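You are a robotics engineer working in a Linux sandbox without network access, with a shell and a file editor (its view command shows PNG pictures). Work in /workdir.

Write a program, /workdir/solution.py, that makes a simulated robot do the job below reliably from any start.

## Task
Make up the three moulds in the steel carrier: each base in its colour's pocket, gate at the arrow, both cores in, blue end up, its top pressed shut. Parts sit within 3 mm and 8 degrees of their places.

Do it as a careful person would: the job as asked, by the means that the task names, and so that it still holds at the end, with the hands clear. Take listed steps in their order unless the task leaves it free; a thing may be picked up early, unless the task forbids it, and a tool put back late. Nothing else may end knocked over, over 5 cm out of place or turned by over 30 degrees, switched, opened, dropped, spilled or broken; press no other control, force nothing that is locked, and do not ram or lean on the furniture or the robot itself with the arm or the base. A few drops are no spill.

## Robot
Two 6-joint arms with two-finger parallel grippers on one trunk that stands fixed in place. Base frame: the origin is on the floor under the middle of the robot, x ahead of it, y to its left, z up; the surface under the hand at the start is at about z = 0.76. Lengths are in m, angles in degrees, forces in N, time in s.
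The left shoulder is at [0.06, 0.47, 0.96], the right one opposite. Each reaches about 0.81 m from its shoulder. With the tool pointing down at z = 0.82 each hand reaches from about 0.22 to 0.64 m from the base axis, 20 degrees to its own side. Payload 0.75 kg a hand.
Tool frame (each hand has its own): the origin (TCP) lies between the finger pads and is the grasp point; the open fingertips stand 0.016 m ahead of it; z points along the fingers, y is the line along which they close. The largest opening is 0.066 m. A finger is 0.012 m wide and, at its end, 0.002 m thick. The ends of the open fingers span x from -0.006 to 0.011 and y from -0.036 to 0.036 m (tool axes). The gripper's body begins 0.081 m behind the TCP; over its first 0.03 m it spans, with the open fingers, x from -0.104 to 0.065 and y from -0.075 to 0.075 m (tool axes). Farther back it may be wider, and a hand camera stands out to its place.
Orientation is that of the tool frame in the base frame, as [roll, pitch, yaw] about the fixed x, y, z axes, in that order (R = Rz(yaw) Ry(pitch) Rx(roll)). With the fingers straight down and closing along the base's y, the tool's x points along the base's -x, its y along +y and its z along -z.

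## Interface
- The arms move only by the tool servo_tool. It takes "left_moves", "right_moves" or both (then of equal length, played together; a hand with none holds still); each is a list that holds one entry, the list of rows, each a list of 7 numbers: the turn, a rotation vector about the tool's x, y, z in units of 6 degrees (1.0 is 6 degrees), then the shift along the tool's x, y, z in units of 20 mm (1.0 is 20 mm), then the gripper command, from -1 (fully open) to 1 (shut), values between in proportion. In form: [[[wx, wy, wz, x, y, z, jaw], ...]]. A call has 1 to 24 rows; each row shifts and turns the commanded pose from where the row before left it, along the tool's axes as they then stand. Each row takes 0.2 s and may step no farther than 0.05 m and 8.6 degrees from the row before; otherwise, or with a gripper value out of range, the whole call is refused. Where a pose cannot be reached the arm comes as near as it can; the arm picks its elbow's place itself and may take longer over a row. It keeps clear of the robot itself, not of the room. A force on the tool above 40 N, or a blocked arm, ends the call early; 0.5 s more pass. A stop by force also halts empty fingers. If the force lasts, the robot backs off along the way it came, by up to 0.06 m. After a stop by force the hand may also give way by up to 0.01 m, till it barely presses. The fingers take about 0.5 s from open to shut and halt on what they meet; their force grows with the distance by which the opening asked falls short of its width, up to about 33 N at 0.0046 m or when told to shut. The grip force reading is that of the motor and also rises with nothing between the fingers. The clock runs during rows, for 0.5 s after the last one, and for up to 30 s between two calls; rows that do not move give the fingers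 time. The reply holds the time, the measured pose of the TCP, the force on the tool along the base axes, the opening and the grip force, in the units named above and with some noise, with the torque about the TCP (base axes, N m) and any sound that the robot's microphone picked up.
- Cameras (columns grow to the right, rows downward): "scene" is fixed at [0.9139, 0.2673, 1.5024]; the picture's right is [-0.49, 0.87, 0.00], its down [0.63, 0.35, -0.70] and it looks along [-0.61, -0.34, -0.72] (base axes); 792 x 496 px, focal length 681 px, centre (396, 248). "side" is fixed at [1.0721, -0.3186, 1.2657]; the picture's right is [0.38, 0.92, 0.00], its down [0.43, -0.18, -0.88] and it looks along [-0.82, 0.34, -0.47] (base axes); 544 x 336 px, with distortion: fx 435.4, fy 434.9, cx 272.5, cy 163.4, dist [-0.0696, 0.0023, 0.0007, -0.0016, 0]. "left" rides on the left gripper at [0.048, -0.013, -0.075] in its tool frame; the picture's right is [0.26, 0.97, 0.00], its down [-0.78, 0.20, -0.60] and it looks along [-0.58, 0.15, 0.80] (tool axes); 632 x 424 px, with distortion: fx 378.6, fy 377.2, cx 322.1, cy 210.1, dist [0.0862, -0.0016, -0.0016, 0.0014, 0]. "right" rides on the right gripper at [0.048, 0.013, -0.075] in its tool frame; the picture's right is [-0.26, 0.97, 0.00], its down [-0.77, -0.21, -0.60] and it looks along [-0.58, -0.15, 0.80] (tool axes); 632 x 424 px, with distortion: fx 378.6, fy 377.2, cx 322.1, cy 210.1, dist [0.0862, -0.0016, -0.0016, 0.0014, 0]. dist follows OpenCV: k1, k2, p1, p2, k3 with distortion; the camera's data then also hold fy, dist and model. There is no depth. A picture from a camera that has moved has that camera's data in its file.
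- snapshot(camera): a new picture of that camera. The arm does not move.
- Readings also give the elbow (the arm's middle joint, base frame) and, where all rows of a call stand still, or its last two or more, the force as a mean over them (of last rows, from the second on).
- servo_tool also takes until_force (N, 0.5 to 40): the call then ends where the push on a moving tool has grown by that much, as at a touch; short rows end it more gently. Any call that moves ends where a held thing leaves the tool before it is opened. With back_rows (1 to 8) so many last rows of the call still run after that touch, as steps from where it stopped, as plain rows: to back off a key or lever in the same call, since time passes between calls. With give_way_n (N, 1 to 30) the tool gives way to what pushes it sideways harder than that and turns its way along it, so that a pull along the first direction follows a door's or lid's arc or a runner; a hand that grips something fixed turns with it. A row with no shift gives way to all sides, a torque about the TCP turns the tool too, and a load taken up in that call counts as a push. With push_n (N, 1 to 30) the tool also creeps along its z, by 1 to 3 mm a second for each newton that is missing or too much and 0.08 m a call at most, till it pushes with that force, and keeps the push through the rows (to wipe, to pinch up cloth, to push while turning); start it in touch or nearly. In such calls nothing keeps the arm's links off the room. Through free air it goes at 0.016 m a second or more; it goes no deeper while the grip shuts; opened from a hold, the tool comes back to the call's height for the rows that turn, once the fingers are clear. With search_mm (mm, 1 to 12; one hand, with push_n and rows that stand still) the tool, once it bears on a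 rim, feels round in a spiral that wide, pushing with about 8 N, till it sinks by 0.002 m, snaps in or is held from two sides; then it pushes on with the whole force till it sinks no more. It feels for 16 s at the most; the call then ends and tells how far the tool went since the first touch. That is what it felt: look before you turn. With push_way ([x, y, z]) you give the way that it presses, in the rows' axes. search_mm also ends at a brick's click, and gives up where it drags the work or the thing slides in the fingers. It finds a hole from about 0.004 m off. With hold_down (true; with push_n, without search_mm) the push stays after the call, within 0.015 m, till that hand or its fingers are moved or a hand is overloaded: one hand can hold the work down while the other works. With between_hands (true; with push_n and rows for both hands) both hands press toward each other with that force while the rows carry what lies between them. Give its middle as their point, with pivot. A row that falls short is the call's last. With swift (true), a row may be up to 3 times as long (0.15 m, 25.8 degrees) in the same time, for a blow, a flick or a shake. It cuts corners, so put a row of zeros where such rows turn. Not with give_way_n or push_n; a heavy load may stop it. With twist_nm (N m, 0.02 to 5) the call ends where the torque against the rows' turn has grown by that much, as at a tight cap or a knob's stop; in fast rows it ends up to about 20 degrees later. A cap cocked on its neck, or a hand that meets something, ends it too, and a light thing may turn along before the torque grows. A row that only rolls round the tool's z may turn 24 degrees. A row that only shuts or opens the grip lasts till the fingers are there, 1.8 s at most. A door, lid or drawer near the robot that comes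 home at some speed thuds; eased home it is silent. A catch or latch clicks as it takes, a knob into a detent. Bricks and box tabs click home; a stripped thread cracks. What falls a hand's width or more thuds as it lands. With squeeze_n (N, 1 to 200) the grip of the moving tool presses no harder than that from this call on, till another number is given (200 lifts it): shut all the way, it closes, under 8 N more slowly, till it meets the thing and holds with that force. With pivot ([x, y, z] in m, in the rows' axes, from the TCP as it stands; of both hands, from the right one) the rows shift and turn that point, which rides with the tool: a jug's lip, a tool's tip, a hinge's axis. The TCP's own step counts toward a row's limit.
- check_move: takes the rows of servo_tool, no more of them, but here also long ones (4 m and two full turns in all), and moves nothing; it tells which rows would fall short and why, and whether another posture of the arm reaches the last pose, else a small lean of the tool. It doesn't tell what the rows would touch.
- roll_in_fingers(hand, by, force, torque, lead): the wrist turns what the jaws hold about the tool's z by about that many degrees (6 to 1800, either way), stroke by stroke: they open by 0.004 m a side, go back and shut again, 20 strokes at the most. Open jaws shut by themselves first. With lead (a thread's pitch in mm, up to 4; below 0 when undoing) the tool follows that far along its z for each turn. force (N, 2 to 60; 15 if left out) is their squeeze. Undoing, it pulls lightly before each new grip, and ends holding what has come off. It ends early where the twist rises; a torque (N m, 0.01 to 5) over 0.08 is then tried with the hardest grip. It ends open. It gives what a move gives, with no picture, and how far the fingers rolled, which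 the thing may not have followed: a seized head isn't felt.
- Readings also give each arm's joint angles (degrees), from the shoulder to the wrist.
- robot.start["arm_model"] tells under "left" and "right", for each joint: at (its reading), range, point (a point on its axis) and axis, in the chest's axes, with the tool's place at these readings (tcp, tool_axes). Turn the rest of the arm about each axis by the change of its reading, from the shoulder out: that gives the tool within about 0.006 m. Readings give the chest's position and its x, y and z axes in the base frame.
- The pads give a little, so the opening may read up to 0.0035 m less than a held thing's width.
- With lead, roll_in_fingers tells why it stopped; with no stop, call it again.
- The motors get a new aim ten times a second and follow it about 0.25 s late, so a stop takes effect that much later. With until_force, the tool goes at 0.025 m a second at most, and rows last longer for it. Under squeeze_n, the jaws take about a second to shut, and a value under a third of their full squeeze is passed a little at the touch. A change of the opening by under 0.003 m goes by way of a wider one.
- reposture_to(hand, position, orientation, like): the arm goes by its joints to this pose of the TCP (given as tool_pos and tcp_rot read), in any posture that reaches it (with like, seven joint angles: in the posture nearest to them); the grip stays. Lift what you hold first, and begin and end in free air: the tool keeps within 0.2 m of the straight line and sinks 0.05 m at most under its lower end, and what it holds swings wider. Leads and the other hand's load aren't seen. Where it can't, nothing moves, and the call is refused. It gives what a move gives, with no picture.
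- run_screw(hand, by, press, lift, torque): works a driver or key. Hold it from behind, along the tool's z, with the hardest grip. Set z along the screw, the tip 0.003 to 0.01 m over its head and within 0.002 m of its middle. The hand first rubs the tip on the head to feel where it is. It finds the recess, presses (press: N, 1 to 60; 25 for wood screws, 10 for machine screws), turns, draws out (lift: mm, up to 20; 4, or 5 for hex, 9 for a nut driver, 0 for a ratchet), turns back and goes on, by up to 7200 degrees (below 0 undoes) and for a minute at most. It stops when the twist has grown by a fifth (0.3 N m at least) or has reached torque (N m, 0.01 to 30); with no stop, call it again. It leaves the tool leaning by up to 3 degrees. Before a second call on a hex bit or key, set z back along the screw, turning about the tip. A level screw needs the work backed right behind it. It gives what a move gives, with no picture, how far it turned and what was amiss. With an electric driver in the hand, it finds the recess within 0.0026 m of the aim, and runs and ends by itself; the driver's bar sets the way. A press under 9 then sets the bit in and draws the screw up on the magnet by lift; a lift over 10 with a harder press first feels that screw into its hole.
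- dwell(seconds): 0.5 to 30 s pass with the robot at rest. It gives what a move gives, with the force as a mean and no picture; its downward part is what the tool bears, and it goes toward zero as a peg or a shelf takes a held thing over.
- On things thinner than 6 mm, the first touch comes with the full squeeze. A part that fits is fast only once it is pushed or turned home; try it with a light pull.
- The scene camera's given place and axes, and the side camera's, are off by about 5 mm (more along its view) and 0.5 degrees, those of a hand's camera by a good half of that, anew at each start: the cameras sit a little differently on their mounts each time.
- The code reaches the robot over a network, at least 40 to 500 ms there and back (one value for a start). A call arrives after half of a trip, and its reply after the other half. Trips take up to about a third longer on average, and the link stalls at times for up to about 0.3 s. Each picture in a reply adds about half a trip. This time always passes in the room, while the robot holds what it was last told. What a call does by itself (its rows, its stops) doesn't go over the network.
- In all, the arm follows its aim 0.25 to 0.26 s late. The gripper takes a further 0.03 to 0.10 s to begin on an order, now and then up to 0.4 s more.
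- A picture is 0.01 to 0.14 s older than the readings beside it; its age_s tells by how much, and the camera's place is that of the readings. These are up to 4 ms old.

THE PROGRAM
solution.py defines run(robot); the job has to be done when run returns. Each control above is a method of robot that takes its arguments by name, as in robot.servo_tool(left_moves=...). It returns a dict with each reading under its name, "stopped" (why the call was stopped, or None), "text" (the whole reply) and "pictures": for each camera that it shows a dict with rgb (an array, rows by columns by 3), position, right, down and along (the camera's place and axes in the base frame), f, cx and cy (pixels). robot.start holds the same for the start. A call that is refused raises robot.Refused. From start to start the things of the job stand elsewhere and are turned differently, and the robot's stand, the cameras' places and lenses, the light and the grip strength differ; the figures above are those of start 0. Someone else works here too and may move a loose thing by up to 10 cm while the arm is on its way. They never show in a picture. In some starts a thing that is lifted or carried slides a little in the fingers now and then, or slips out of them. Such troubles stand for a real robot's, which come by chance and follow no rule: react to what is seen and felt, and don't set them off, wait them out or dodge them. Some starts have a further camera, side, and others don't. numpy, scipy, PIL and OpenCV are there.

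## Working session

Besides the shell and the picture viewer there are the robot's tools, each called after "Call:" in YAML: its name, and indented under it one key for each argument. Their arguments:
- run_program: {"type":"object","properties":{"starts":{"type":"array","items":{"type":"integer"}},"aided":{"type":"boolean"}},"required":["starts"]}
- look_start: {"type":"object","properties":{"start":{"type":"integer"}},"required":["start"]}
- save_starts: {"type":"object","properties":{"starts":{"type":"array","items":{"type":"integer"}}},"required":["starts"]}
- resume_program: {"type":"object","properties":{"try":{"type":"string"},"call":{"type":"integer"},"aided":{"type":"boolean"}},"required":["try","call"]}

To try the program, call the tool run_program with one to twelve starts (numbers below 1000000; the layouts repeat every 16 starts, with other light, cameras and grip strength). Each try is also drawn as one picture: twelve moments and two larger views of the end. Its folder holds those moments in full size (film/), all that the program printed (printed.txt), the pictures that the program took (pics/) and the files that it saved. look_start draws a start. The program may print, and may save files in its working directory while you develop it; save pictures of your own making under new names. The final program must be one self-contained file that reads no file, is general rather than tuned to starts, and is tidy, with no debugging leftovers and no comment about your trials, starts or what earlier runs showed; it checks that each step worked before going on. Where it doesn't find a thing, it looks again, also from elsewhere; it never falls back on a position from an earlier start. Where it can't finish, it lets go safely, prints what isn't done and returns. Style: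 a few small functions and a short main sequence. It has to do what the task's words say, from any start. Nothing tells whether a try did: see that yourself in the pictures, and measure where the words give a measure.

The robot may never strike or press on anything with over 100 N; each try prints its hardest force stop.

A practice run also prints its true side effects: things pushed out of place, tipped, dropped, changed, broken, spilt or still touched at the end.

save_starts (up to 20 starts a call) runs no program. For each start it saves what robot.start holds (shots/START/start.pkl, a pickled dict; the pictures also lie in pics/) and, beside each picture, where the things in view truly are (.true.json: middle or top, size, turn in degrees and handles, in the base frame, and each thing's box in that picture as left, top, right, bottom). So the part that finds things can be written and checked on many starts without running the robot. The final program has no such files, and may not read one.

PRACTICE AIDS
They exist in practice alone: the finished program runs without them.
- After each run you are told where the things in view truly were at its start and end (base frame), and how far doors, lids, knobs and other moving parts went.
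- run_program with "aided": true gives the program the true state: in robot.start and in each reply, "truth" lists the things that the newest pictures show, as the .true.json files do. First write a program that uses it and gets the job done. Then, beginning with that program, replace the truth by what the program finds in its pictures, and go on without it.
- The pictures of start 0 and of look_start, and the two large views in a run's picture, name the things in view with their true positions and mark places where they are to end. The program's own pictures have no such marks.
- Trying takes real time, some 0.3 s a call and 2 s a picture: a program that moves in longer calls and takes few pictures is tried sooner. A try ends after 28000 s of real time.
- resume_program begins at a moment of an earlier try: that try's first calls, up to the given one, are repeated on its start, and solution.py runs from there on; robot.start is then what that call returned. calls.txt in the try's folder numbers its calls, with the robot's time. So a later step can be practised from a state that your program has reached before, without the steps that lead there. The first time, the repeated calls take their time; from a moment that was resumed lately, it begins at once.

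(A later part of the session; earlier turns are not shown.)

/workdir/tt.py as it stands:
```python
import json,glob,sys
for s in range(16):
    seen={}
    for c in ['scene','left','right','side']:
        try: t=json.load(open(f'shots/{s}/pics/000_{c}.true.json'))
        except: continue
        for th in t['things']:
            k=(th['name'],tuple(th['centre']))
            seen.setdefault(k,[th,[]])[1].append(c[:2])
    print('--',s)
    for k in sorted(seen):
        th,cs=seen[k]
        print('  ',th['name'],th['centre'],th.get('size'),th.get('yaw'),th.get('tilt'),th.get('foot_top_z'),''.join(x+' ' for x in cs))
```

View /workdir/v/scene0.png

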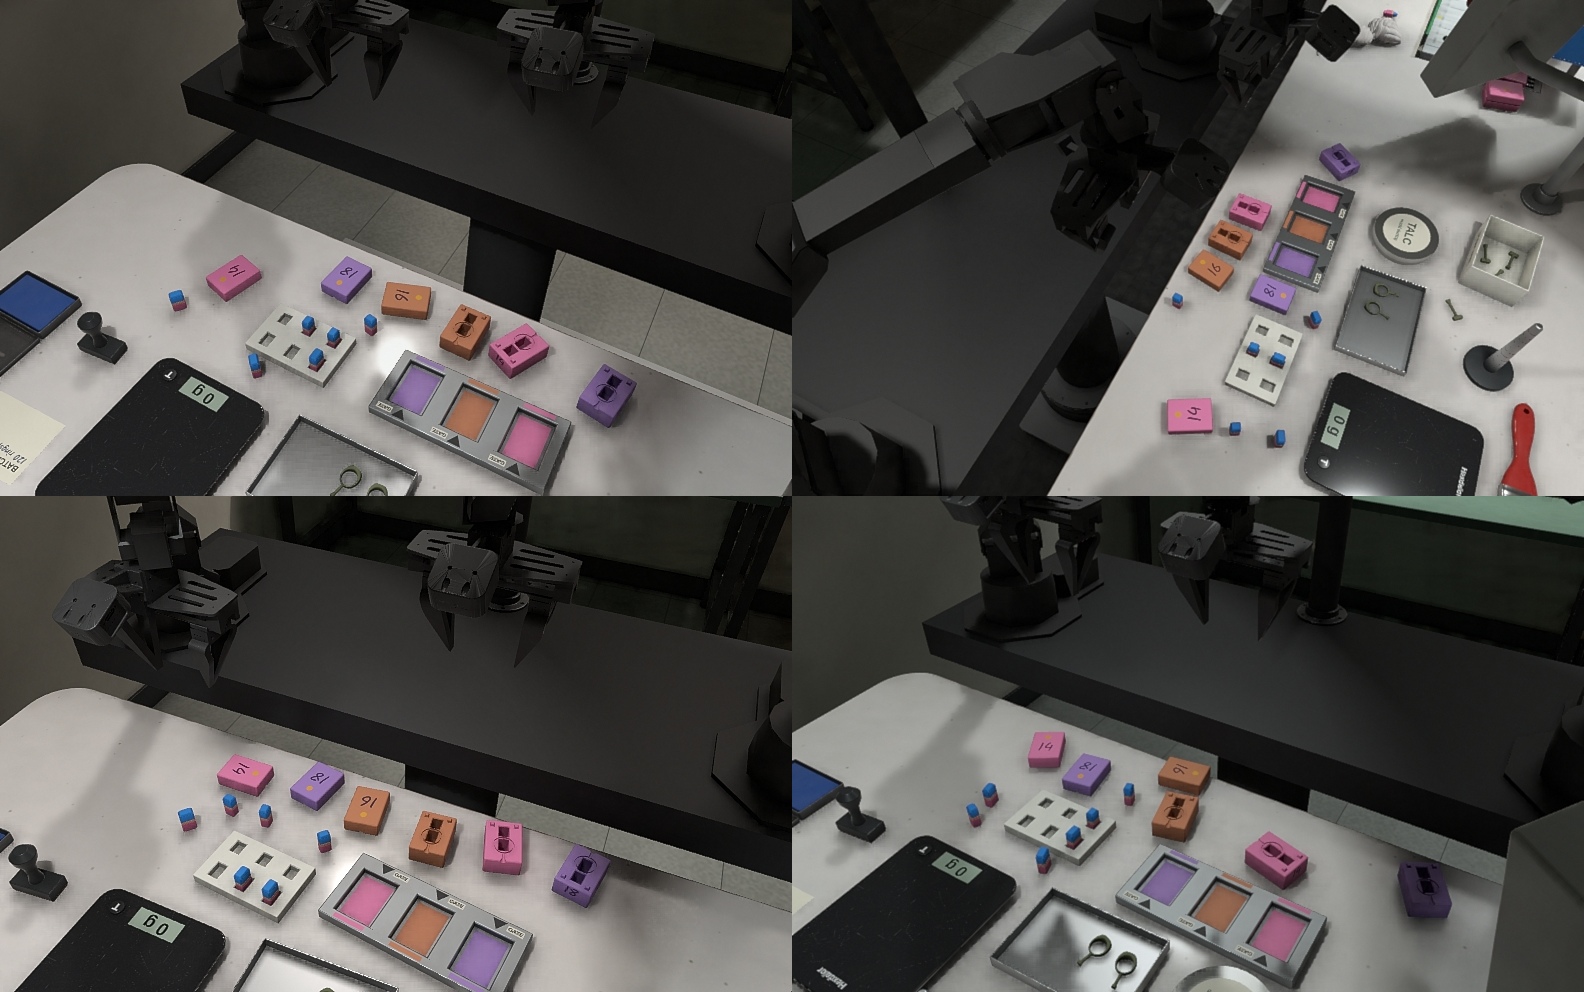

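View /workdir/v/scene1.png

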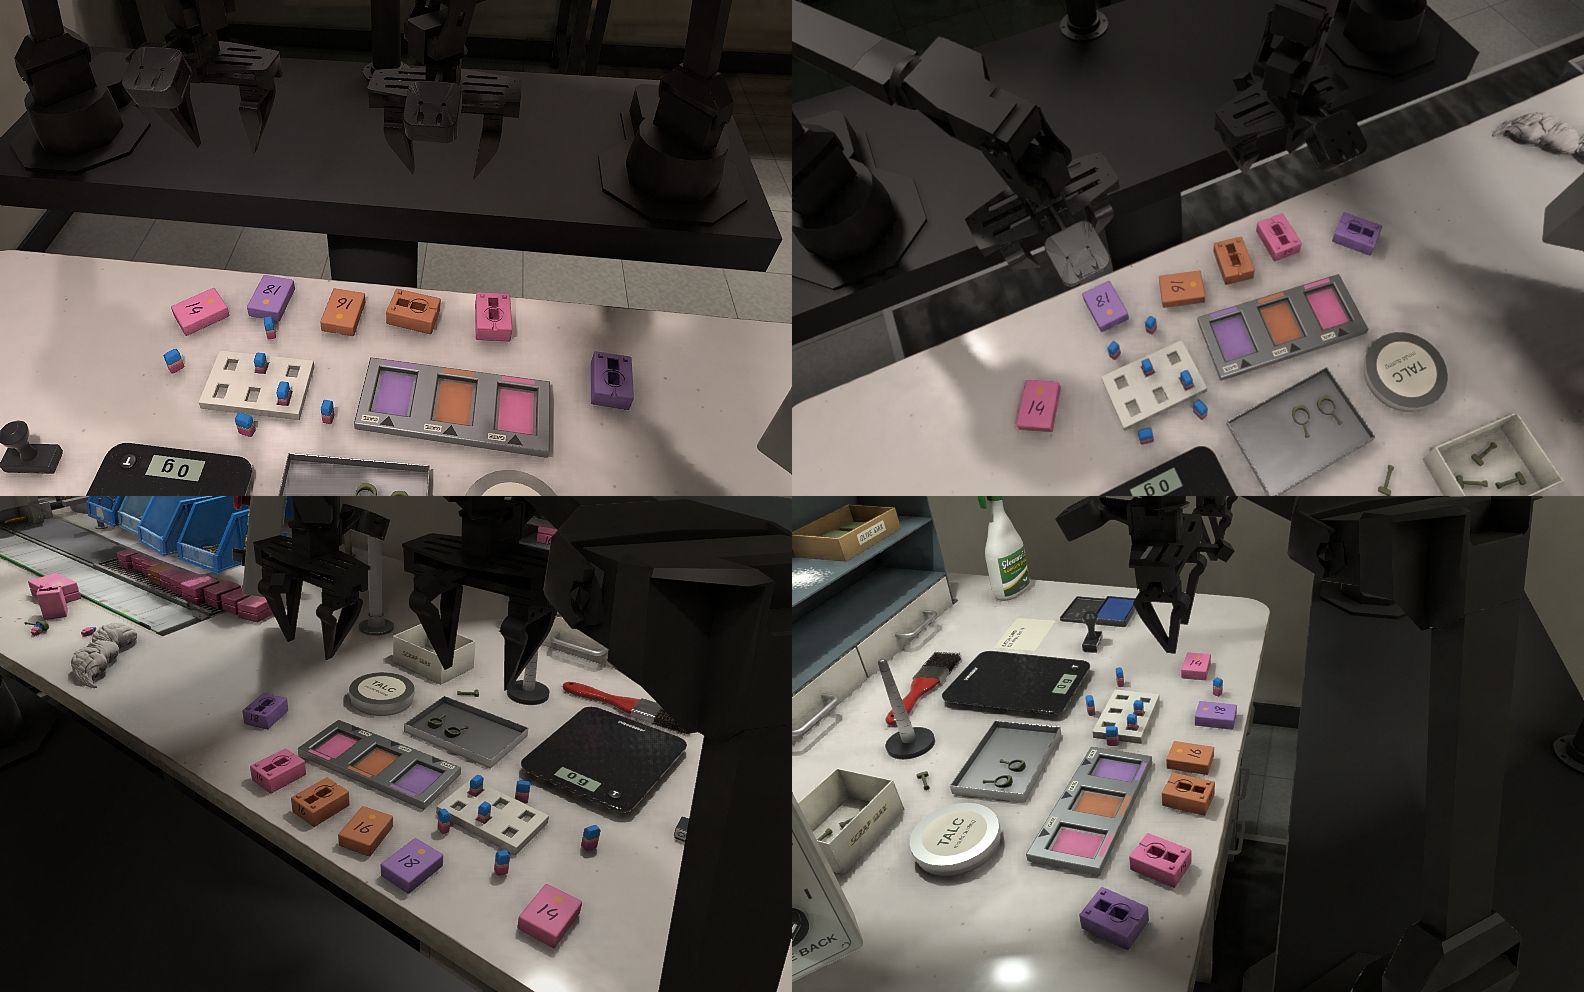

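View /workdir/v/scene2.png

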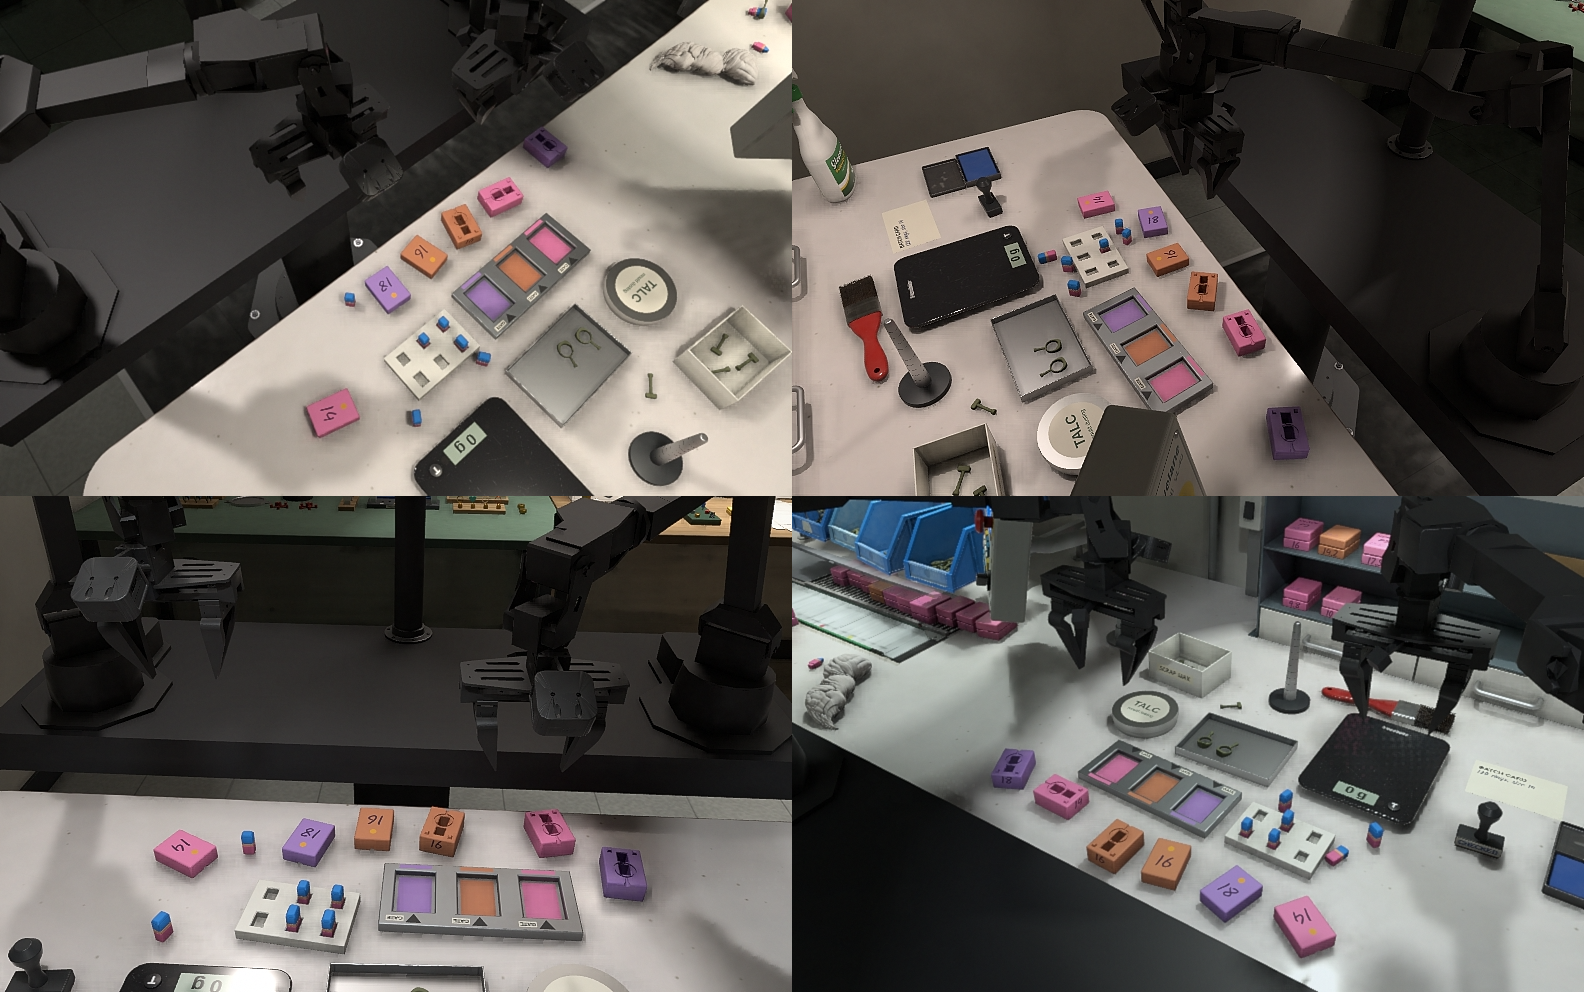

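View /workdir/v/scene3.png

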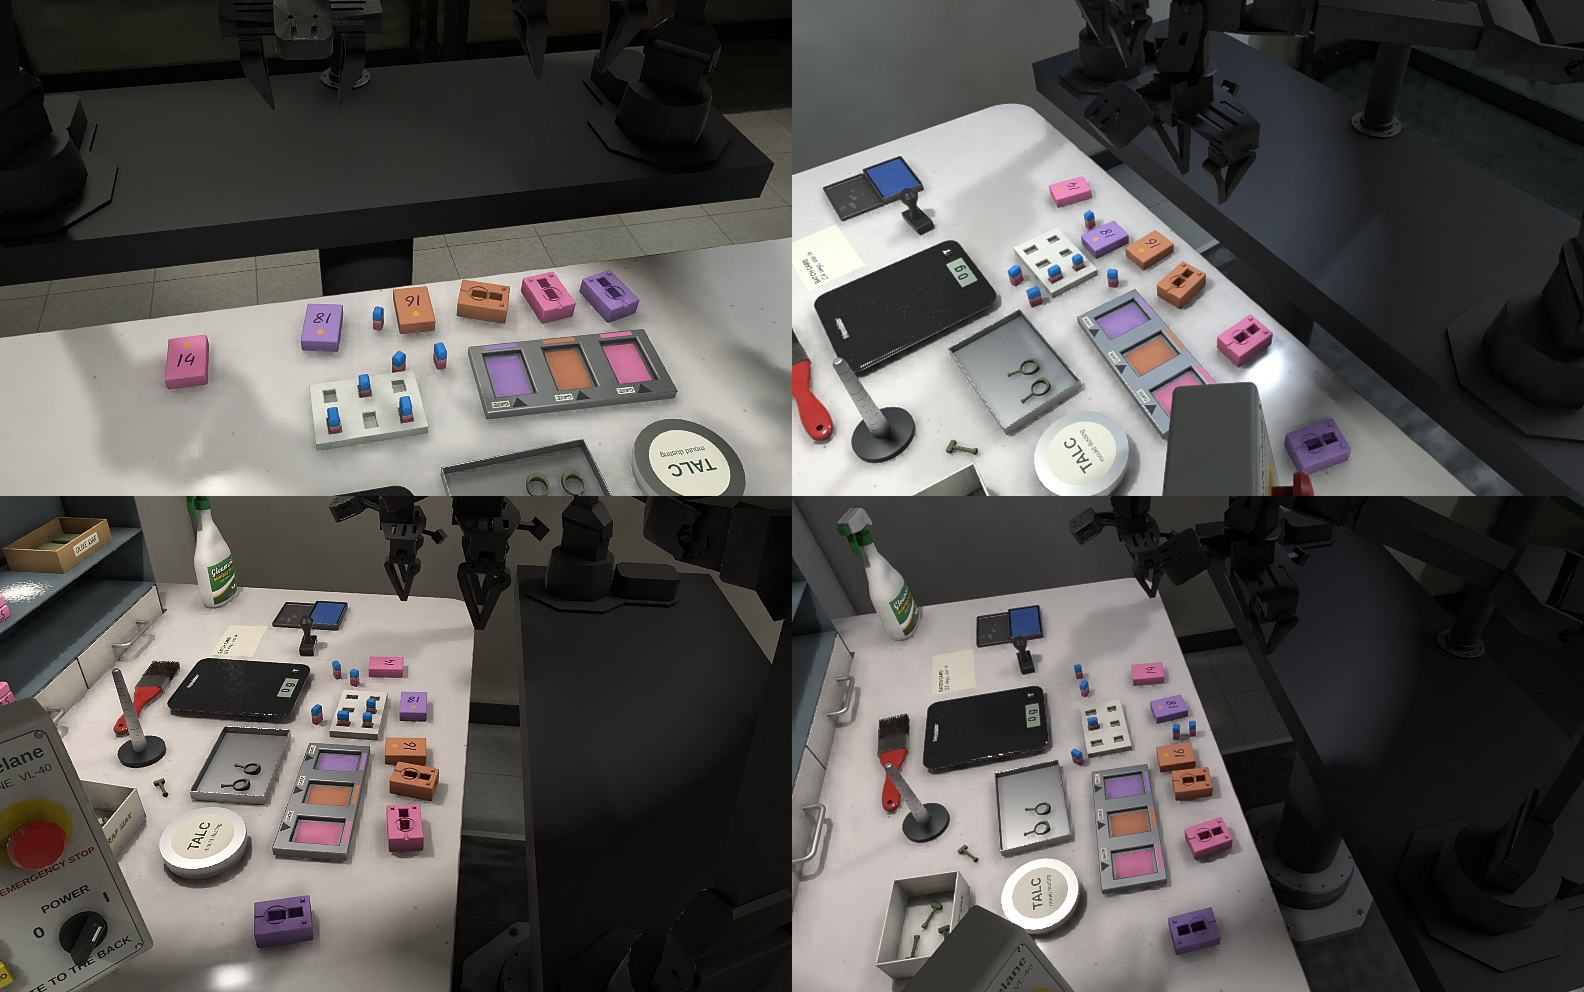

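```bash
cd /workdir; python3 tt.py | sed -n '125,400p' | grep -v -E 'wax ring|button' | sed -e 's/blue-tipped //; s/mould //; s/ sc le ri si//; s/\[0.012, 0.01., 0.032\]//; s/\[0.046, 0.064, 0.02.*\] \(-\?[0-9]\)/\1/; s/\[0.76.*\]//'
```

```text
   brown top [0.331, 0.027, 0.77] -92.0 0  
   core stand [0.456, -0.065, 0.767] [0.124, 0.08, 0.014] -90.0 0  
   narrow core [0.321, -0.166, 0.776]  67.0 0  
   narrow core [0.436, -0.065, 0.781]  -90.0 0  
   narrow core [0.436, -0.025, 0.781]  -90.0 0  
   pink base [0.329, 0.234, 0.774] -106.0 0  
   pink top [0.373, -0.237, 0.77] -178.0 0  
   purple base [0.36, 0.328, 0.774] 74.0 0  
   purple top [0.312, -0.09, 0.77] -89.0 0  
   steel carrier [0.442, 0.149, 0.767] [0.226, 0.098, 0.014] -93.0 0  
-- 8
   broad core [0.476, -0.025, 0.781]  -90.0 0  
   broad core [0.514, -0.148, 0.776]  57.0 0  
   broad core [0.514, -0.015, 0.776]  125.0 0  
   brown base [0.325, 0.119, 0.774] 72.0 0  
   brown top [0.326, 0.034, 0.77] -78.0 0  
   core stand [0.456, -0.065, 0.767] [0.124, 0.08, 0.014] -90.0 0  
   narrow core [0.31, -0.106, 0.776]  -49.0 0  
   narrow core [0.436, -0.065, 0.781]  -90.0 0  
   narrow core [0.436, -0.025, 0.781]  -90.0 0  
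   pink base [0.326, 0.21, 0.774] 167.0 0  
   pink top [0.43, -0.233, 0.77] -15.0 0  
   purple base [0.303, 0.349, 0.774] -90.0 0  
   purple top [0.333, -0.049, 0.77] -94.0 0  
   steel carrier [0.451, 0.136, 0.767] [0.226, 0.098, 0.014] -89.0 0  
-- 9
   broad core [0.508, -0.058, 0.776]  -122.0 0  
   broad core [0.516, 0.001, 0.776]  -131.0 0  
   broad core [0.533, -0.098, 0.769]  86.0 90  
   brown base [0.326, 0.102, 0.774] -34.0 0  
   brown top [0.344, 0.006, 0.77] -90.0 0  
   core stand [0.456, -0.065, 0.767] [0.124, 0.08, 0.014] -90.0 0  
   narrow core [0.388, -0.076, 0.776]  -59.0 0  
   narrow core [0.39, -0.108, 0.776]  73.0 0  
   narrow core [0.436, -0.065, 0.781]  -90.0 0  
   pink base [0.309, 0.207, 0.774] -6.0 0  
   pink top [0.404, -0.195, 0.77] -95.0 0  
   purple base [0.345, 0.378, 0.774] -24.0 0  
   purple top [0.326, -0.098, 0.77] 167.0 0  
   steel carrier [0.458, 0.16, 0.767] [0.226, 0.098, 0.014] -83.0 0  
-- 10
   broad core [0.447, -0.099, 0.781]  -97.0 0  
   broad core [0.452, -0.059, 0.781]  -97.0 0  
   broad core [0.461, -0.241, 0.776]  -112.0 0  
   brown base [0.278, 0.066, 0.774] 77.0 0  
   brown top [0.275, -0.023, 0.77] -92.0 0  
   narrow core [0.319, -0.18, 0.776]  2.0 0  
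   narrow core [0.407, -0.094, 0.781]  -97.0 0  
   narrow core [0.412, -0.054, 0.781]  -97.0 0  
   pink base [0.272, 0.204, 0.774] -77.0 0  
   pink top [0.337, -0.256, 0.77] -27.0 0  
   purple base [0.342, 0.283, 0.774] -96.0 0  
   purple top [0.306, -0.105, 0.77] -106.0 0  
   steel carrier [0.391, 0.107, 0.767] [0.226, 0.098, 0.014] -90.0 0  
   talc tin [0.545, 0.2, 0.771] [0.106, 0.106, 0.022] -90.0 0  
   talc tin lid [0.545, 0.2, 0.778] [0.112, 0.112, 0.011] -90.0 0 [0.772, 0.783] 
-- 11
   broad core [0.426, -0.115, 0.781]  -90.0 0  
   broad core [0.469, -0.092, 0.776]  -104.0 0  
   broad core [0.47, -0.221, 0.776]  145.0 0  
   brown base [0.275, 0.057, 0.774] -92.0 0  
   brown top [0.287, -0.014, 0.77] -76.0 0  
   core stand [0.406, -0.115, 0.767] [0.124, 0.08, 0.014] -90.0 0  
   narrow core [0.386, -0.115, 0.781]  -90.0 0  
   narrow core [0.386, -0.075, 0.781]  -90.0 0  
   narrow core [0.419, -0.191, 0.766]  161.0 90  
   pink base [0.311, 0.181, 0.774] -1.0 0  
   pink top [0.29, -0.202, 0.77] 145.0 0  
   purple base [0.322, 0.282, 0.774] -64.0 0  
   purple top [0.288, -0.107, 0.77] -106.0 0  
   rubber stamp [0.54, -0.34, 0.796] [0.058, 0.03, 0.072] -84.0 0  
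   steel carrier [0.411, 0.083, 0.767] [0.226, 0.098, 0.014] -92.0 0  
-- 12
   broad core [0.403, 0.032, 0.776]  -84.0 0  
   broad core [0.476, -0.105, 0.781]  -90.0 0  
   broad core [0.476, -0.025, 0.781]  -90.0 0  
   brown base [0.321, 0.11, 0.774] 157.0 0  
   brown top [0.317, 0.017, 0.77] -92.0 0  
   core stand [0.456, -0.065, 0.767] [0.124, 0.08, 0.014] -90.0 0  
   narrow core [0.329, -0.031, 0.776]  -114.0 0  
   narrow core [0.406, -0.019, 0.776]  45.0 0  
   narrow core [0.436, -0.065, 0.781]  -90.0 0  
   pink base [0.329, 0.196, 0.774] -83.0 0  
   pink top [0.352, -0.267, 0.77] 89.0 0  
   purple base [0.341, 0.276, 0.774] -77.0 0  
   purple top [0.326, -0.102, 0.77] -103.0 0  
   steel carrier [0.448, 0.18, 0.767] [0.226, 0.098, 0.014] -93.0 0  
   talc tin lid [0.595, 0.25, 0.778] [0.112, 0.112, 0.011] -90.0 0 [0.772, 0.783] 
-- 13
   broad core [0.426, -0.075, 0.781]  -90.0 0  
   broad core [0.47, -0.059, 0.776]  -98.0 0  
   broad core [0.472, -0.116, 0.776]  -74.0 0  
   brown base [0.284, 0.052, 0.774] -76.0 0  
   brown top [0.275, -0.042, 0.77] -85.0 0  
   core stand [0.406, -0.115, 0.767] [0.124, 0.08, 0.014] -90.0 0  
   narrow core [0.315, -0.157, 0.776]  96.0 0  
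   narrow core [0.359, -0.02, 0.776]  -134.0 0  
   narrow core [0.386, -0.075, 0.781]  -90.0 0  
   pink base [0.279, 0.189, 0.774] -89.0 0  
   pink top [0.299, -0.25, 0.77] -102.0 0  
   purple base [0.319, 0.362, 0.774] -108.0 0  
   purple top [0.318, -0.107, 0.77] -91.0 0  
   steel carrier [0.398, 0.126, 0.767] [0.226, 0.098, 0.014] -93.0 0  
   talc tin lid [0.545, 0.2, 0.778] [0.112, 0.112, 0.011] -90.0 0 [0.772, 0.783] 
-- 14
   broad core [0.466, -0.032, 0.781]  -89.0 0  
   broad core [0.511, -0.194, 0.776]  -149.0 0  
   broad core [0.514, -0.048, 0.776]  -20.0 0  
   brown base [0.335, 0.095, 0.774] -99.0 0  
   brown top [0.356, 0.023, 0.77] -84.0 0  
   core stand [0.446, -0.072, 0.767] [0.124, 0.08, 0.014] -89.0 0  
   narrow core [0.426, -0.072, 0.781]  -89.0 0  
   narrow core [0.426, -0.032, 0.781]  -89.0 0  
   narrow core [0.474, -0.172, 0.776]  -108.0 0  
   pink base [0.338, 0.19, 0.774] 11.0 0  
   pink top [0.423, -0.227, 0.77] -84.0 0  
   purple base [0.458, 0.357, 0.774] -73.0 0  
   purple top [0.357, -0.102, 0.77] 4.0 0  
   rubber stamp [0.59, -0.29, 0.796] [0.058, 0.03, 0.072] -84.0 0  
   steel carrier [0.458, 0.136, 0.767] [0.226, 0.098, 0.014] -88.0 0  
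-- 15
   broad core [0.526, -0.015, 0.781]  -90.0 0  
   broad core [0.53, -0.122, 0.776]  -32.0 0  
   broad core [0.564, 0.052, 0.776]  42.0 0  
   brown base [0.381, 0.157, 0.774] -95.0 0  
   brown top [0.394, 0.09, 0.77] -94.0 0  
   core stand [0.506, -0.015, 0.767] [0.124, 0.08, 0.014] -90.0 0  
   narrow core [0.349, 0.036, 0.776]  -7.0 0  
   narrow core [0.38, 0.036, 0.776]  157.0 0  
   narrow core [0.536, -0.175, 0.776]  -89.0 0  
   pink base [0.383, 0.267, 0.774] -83.0 0  
   pink top [0.399, -0.14, 0.77] -97.0 0  
   purple base [0.442, 0.406, 0.774] 91.0 0  
   purple top [0.379, -0.031, 0.77] -86.0 0  
   rubber stamp [0.64, -0.24, 0.796] [0.058, 0.03, 0.072] -84.0 0  
   steel carrier [0.503, 0.205, 0.767] [0.226, 0.098, 0.014] -94.0 0  
```

Call:
look_start:
  start: 9

```text
clock: 0.0
left_tool_pos: [0.3389, 0.1041, 1.0164]
left_tcp_rot: [179.4, -0.4, 179.9]
left_wrist_force: [-0.7, 0.8, -0.3]
left_wrist_torque: [0.01, 0.01, 0.03]
left_gripper_width: 0.0661
left_finger_force: 0.1
left_joint angles: [52.7, 20.9, 0.0, 69.6, 0.0, 90.2, 52.6]
left_elbow: [0.1608, 0.3434, 1.22]
right_tool_pos: [0.2603, -0.1281, 1.0947]
right_tcp_rot: [-179.4, -0.3, -179.9]
right_wrist_force: [0.1, 0.8, 0.3]
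right_wrist_torque: [-0.01, 0.0, -0.01]
right_gripper_width: 0.0662
right_finger_force: 0.1
right_joint angles: [59.6, 8.3, 0.0, 72.9, 0.0, 99.5, 59.5]
right_elbow: [0.1098, -0.3831, 1.2444]
chest position: [-0.0001, -0.0, 0.9599]
chest axes: [[1.0, -0.0002, 0.0], [0.0002, 1.0, 0.0], [0.0, 0.0, 1.0]]
pictures: runs/002_start9/pics/000_scene.png, runs/002_start9/pics/000_right.png, runs/002_start9/pics/000_left.png, runs/002_start9/pics/000_side.png
```

```bash
cd /workdir; python3 -c "
import cv2,numpy as np
a=cv2.imread('shots/4/pics/000_scene.png')[260:470,150:650]
b=cv2.imread('shots/10/pics/000_scene.png')[290:496,140:660]
cv2.imwrite('v/z.png',np.vstack([cv2.resize(a,(1560,655),interpolation=cv2.INTER_CUBIC),cv2.resize(b,(1560,618),interpolation=cv2.INTER_CUBIC)]))
"
```

```text
(no output)
```

View /workdir/v/z.png

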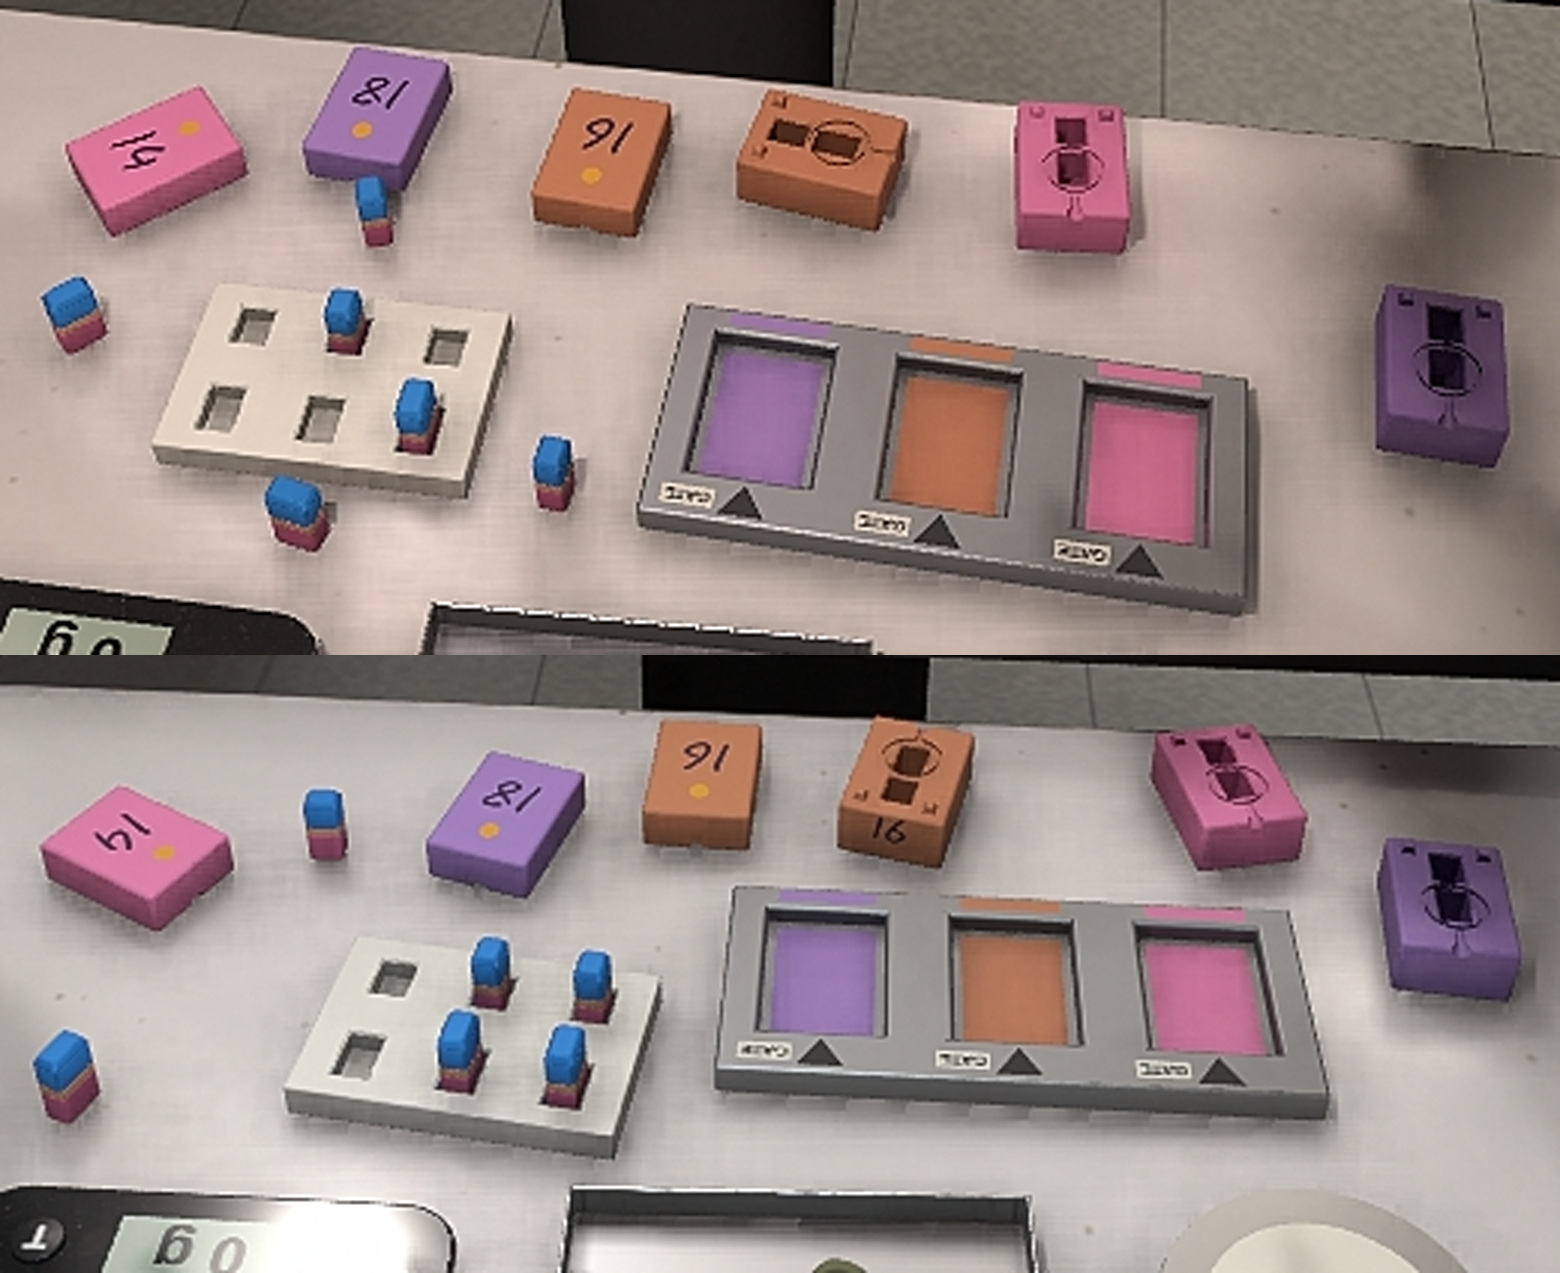

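```bash
cd /workdir; python3 -c "
import cv2,numpy as np
ims=[np.hstack([cv2.imread(f'shots/{s}/pics/000_{c}.png') for c in ['right','left']]) for s in (9,11,4)]
cv2.imwrite('v/z.png',np.vstack(ims))
"; cat shots/9/pics/000_right.true.json | python3 -m json.tool | grep -A25 -B12 '"tilt": 90'
```

```text
            "name": "broad blue-tipped core",
            "centre": [
                0.533,
                -0.098,
                0.769
            ],
            "size": [
                0.012,
                0.018,
                0.032
            ],
            "yaw": 86.0,
            "tilt": 90,
            "foot_top_z": [
                0.76,
                0.778
            ],
            "box": [
                405,
                213,
                418,
                240
            ]
        },
        {
            "name": "narrow blue-tipped core",
            "centre": [
                0.39,
                -0.108,
                0.776
            ],
            "size": [
                0.012,
                0.015,
                0.032
            ],
            "yaw": 73.0,
            "tilt": 0,
```

View /workdir/v/z.png

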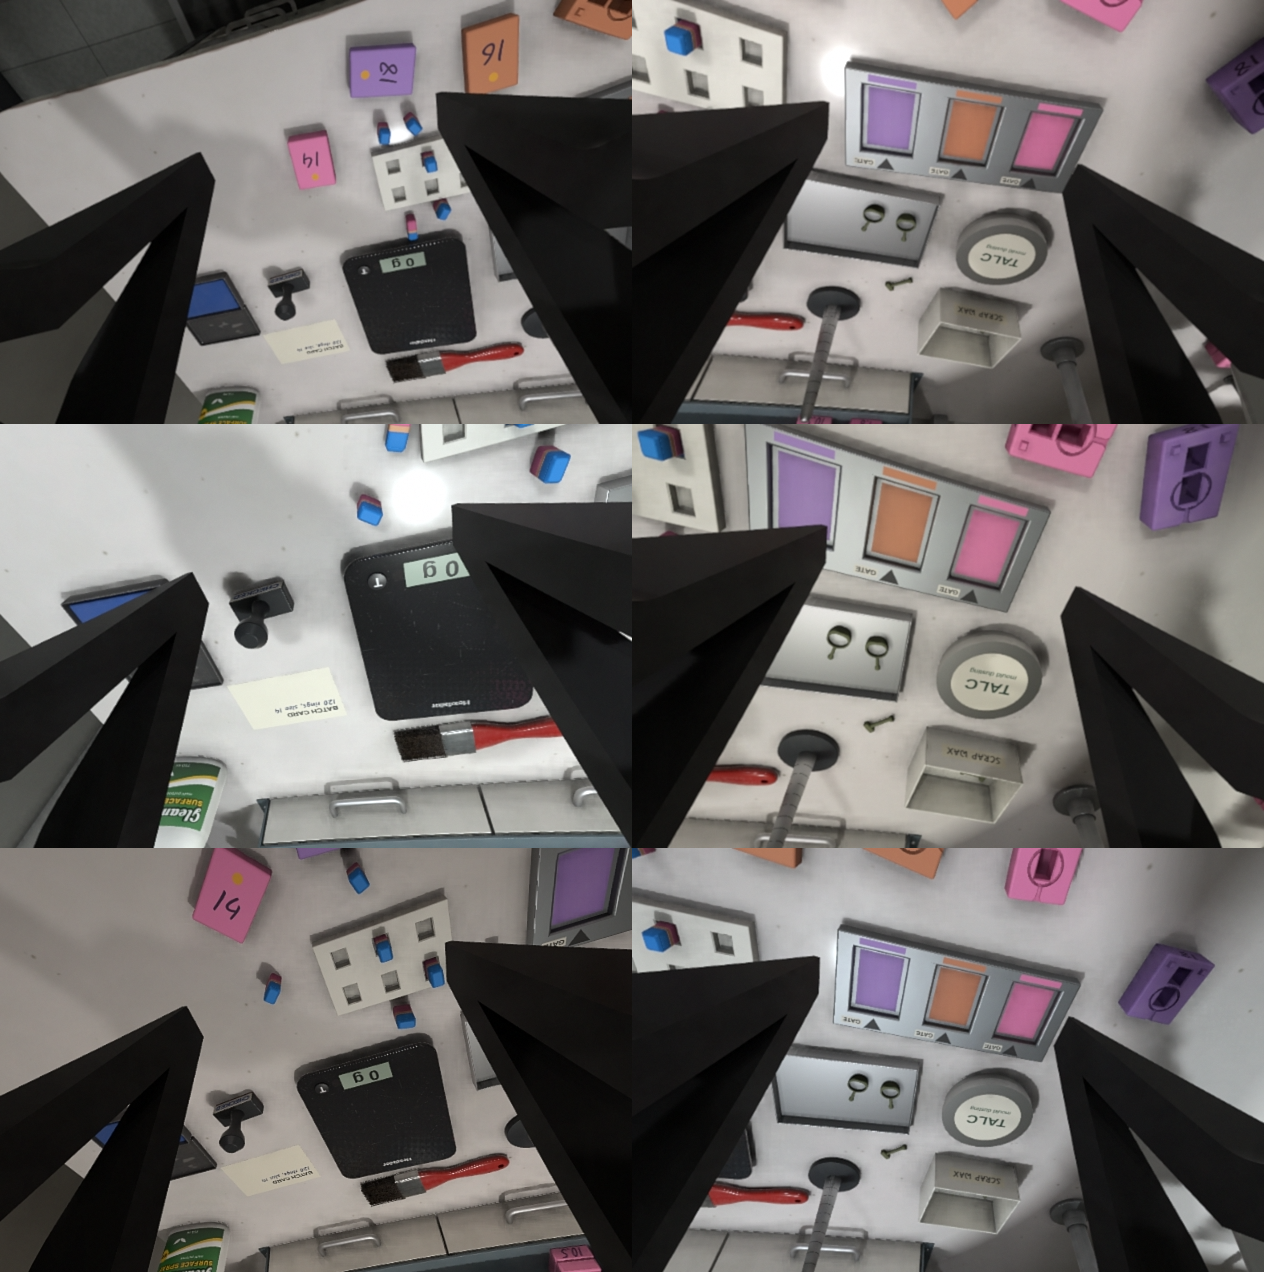

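View /workdir/runs/002_start9/pics/000_scene.png

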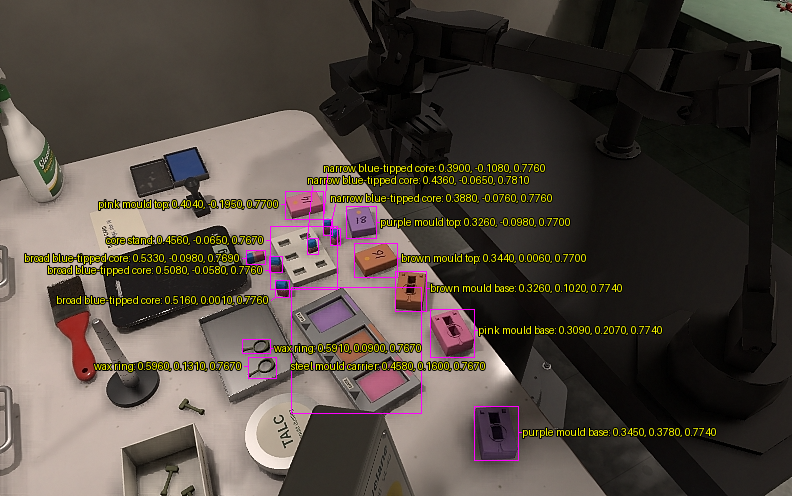

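```bash
cd /workdir; cat > solution.py <<'E'
import numpy as np, pickle, time, os, sys
from scipy.spatial.transform import Rotation as Ro
def pose(r,h): return np.array(r[h+'_tool_pos']), Ro.from_euler('xyz',r[h+'_tcp_rot'],degrees=True).as_matrix()
def rows_to(p,R,p1,R1,jaw,step=0.02,ang=6):
    w=Ro.from_matrix(R.T@R1).as_rotvec()
    n=max(1,int(np.ceil(max(np.linalg.norm(p1-p)/step,np.degrees(np.linalg.norm(w))/ang))))
    out=[]
    for i in range(n):
        out.append(list(np.degrees(w/n)/6)+list(R.T@(p1-p)/n/0.02)+[jaw])
        R=R@Ro.from_rotvec(w/n).as_matrix()
    return out
D=np.diag([-1.,1,-1])
def run(robot):
    print(os.getcwd(), os.listdir('.'), sys.version, os.cpu_count())
    print([a for a in dir(robot) if not a.startswith('_')])
    r=robot.start
    p,R=pose(r,'left')
    tgt=np.array([0.42,0.13,0.90])
    t=time.time()
    r=robot.servo_tool(left_moves=[rows_to(p,R,tgt,D,-1)])
    print('real',time.time()-t, r.keys(), r['pictures'].keys()); print(r['text'])
    for k in range(3):
        t=time.time()
        r=robot.servo_tool(left_moves=[[[0,0,0,0,0,0,-1]]*2])
        print('real',time.time()-t,r['clock'],r['left_tool_pos'],r['left_tcp_rot'],r['left_wrist_force'])
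    for d in [1,1,1,1,1,-1,-1,-1,-1,-1]:
        r=robot.servo_tool(left_moves=[[[0,0,0,0.05*d,0,0,-1]]])
        print('x',d,r['clock'],r['left_tool_pos'],r['left_tcp_rot'],r['left_wrist_force'],r['left_joint angles'])
    for d in [1,1,1,1,1,-1,-1,-1,-1,-1]:
        r=robot.servo_tool(left_moves=[[[0,0,0,0,0,0.05*d,-1]]])
        print('z',d,r['clock'],r['left_tool_pos'],r['left_tcp_rot'],r['left_wrist_force'],r['left_joint angles'])
    t=time.time()
    r=robot.snapshot(camera='left'); print('real',time.time()-t,r.keys(),r['text']); print(r.get('truth'))
    r=robot.check_move(left_moves=[[[0,0,0,-20,0,0,-1]]]); print(r)
    r=robot.dwell(seconds=1); print(r['text'])
E
```

```text
(no output)
```

Call:
run_program:
  starts: [0]
  aided: true

```text
start 0: the program ran to its end; ended at 30 s after 27 calls; force stops 0; side effects: none; picture: runs/003_start0/film.png
truly, at the start (base frame, m): steel mould carrier middle [0.496, 0.126, 0.767], turned -89.0 degrees; pink mould base middle [0.379, 0.142, 0.774], turned 63.0 degrees; broad blue-tipped core middle [0.526, -0.075, 0.781], turned -90.0 degrees; narrow blue-tipped core middle [0.486, -0.075, 0.781], turned -90.0 degrees; brown mould base middle [0.386, 0.068, 0.774], turned -90.0 degrees; broad blue-tipped core middle [0.569, -0.142, 0.776], turned 137.0 degrees; narrow blue-tipped core middle [0.486, -0.115, 0.781], turned -90.0 degrees; purple mould base middle [0.389, 0.263, 0.774], turned -100.0 degrees; broad blue-tipped core middle [0.535, -0.303, 0.776], turned -128.0 degrees; narrow blue-tipped core middle [0.44, -0.047, 0.776], turned -11.0 degrees; pink mould top middle [0.459, -0.266, 0.77], turned -105.0 degrees; brown mould top middle [0.374, -0.028, 0.77], turned 20.0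 degrees; purple mould top middle [0.382, -0.122, 0.77], turned -94.0 degrees; core stand middle [0.506, -0.115, 0.767], turned -90.0 degrees; bench scale tare button middle [0.634, -0.225, 0.779], slid to -0.0 (shut 0.0, open 0.002)
truly, at the end (base frame, m): steel mould carrier middle [0.496, 0.126, 0.767], turned -89.0 degrees; pink mould base middle [0.379, 0.142, 0.774], turned 63.0 degrees; broad blue-tipped core middle [0.526, -0.075, 0.781], turned -90.0 degrees; narrow blue-tipped core middle [0.486, -0.075, 0.781], turned -90.0 degrees; brown mould base middle [0.386, 0.068, 0.774], turned -90.0 degrees; broad blue-tipped core middle [0.569, -0.142, 0.776], turned 137.0 degrees; narrow blue-tipped core middle [0.486, -0.115, 0.781], turned -90.0 degrees; purple mould base middle [0.389, 0.263, 0.774], turned -100.0 degrees; broad blue-tipped core middle [0.535, -0.303, 0.776], turned -128.0 degrees; narrow blue-tipped core middle [0.44, -0.047, 0.776], turned -11.0 degrees; pink mould top middle [0.459, -0.266, 0.77], turned -105.0 degrees; brown mould top middle [0.374, -0.028, 0.77], turned 20.0 degrees; purple mould top middle [0.382, -0.122, 0.77], turned -94.0 degrees; wax ring middle [0.646, 0.081, 0.767], turned -82.0 degrees; talc tin lid middle [0.645, 0.2, 0.778], turned -90.0 degrees; wax ring middle [0.641, 0.04, 0.767], turned -104.0 degrees
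truly, parts that move: bench scale tare button slides from 0 (shut) to 2 (open) mm: -0 at the start, -0 to -0 on the way, -0 at the end
': -90.0, 'tilt': 0, 'foot_top_z': [0.76, 0.789]}, {'name': 'broad blue-tipped core', 'centre': [0.569, -0.142, 0.776], 'size': [0.012, 0.018, 0.032], 'yaw': 137.0, 'tilt': 0, 'foot_top_z': [0.76, 0.792]}, {'name': 'narrow blue-tipped core', 'centre': [0.486, -0.115, 0.781], 'size': [0.012, 0.015, 0.032], 'yaw': -90.0, 'tilt': 0, 'foot_top_z': [0.765, 0.797]}, {'name': 'purple mould base', 'centre': [0.389, 0.263, 0.774], 'size': [0.046, 0.064, 0.029], 'yaw': -100.0, 'tilt': 0, 'foot_top_z': [0.76, 0.789]}, {'name': 'broad blue-tipped core', 'centre': [0.535, -0.303, 0.776], 'size': [0.012, 0.018, 0.032], 'yaw': -128.0, 'tilt': 0, 'foot_top_z': [0.76, 0.792]}, {'name': 'narrow blue-tipped core', 'centre': [0.44, -0.047, 0.776], 'size': [0.012, 0.015, 0.032], 'yaw': -11.0, 'tilt': 0, 'foot_top_z': [0.76, 0.792]}, {'name': 'pink mould top', 'centre': [0.459, -0.266, 0.77], 'size': [0.046, 0.064, 0.02], 'yaw': -105.0, 'tilt': 0, 'foot_top_z': [0.76, 0.78]}, {'name': 'brown mould top', 'centre': [0.374, -0.028, 0.77], 'size': [0.046, 0.064, 0.02], 'yaw': 20.0, 'tilt': 0, 'foot_top_z': [0.76, 0.78]}, {'name': 'purple mould top', 'centre': [0.382, -0.122, 0.77], 'size': [0.046, 0.064, 0.02], 'yaw': -94.0, 'tilt': 0, 'foot_top_z': [0.76, 0.78]}, {'name': 'wax ring', 'centre': [0.646, 0.081, 0.767], 'size': [0.023, 0.041, 0.011], 'yaw': -82.0, 'tilt': 4, 'foot_top_z': [0.76, 0.774]}, {'name': 'talc tin lid', 'centre': [0.645, 0.2, 0.778], 'size': [0.112, 0.112, 0.011], 'yaw': -90.0, 'tilt': 0, 'foot_top_z': [0.772, 0.783]}, {'name': 'wax ring', 'centre': [0.641, 0.04, 0.767], 'size': [0.023, 0.041, 0.011], 'yaw': -104.0, 'tilt': 4, 'foot_top_z':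 [0.76, 0.774]}], 'pictures': {}}
clock: 29.9
left_tool_pos: [0.4195, 0.1294, 0.9002]
left_tcp_rot: [180.0, -0.3, 179.7]
left_wrist_force: [-3.1, 1.4, -0.3]
left_mean force: [-2.48, 1.79, -0.49]
left_wrist_torque: [-0.05, -0.14, -0.01]
left_gripper_width: 0.0661
left_finger_force: 0.1
left_joint angles: [43.4, 31.6, 0.0, 74.7, 0.3, 73.9, 43.0]
left_elbow: [0.2095, 0.3267, 1.1842]
right_tool_pos: [0.3229, -0.1462, 1.0573]
right_tcp_rot: [-179.6, -0.4, 180.0]
right_wrist_force: [-0.3, 0.4, -0.6]
right_mean force: [-0.23, -0.1, -0.16]
right_wrist_torque: [0.01, -0.03, 0.01]
right_gripper_width: 0.066
right_finger_force: 0.0
right_joint angles: [50.9, 11.8, 0.0, 75.3, 0.1, 93.5, 50.8]
right_elbow: [0.1327, -0.375, 1.2417]
chest position: [-0.0001, -0.0001, 0.9599]
chest axes: [[1.0, 0.0, 0.0], [0.0, 1.0, 0.0], [0.0, 0.0, 1.0]]
```

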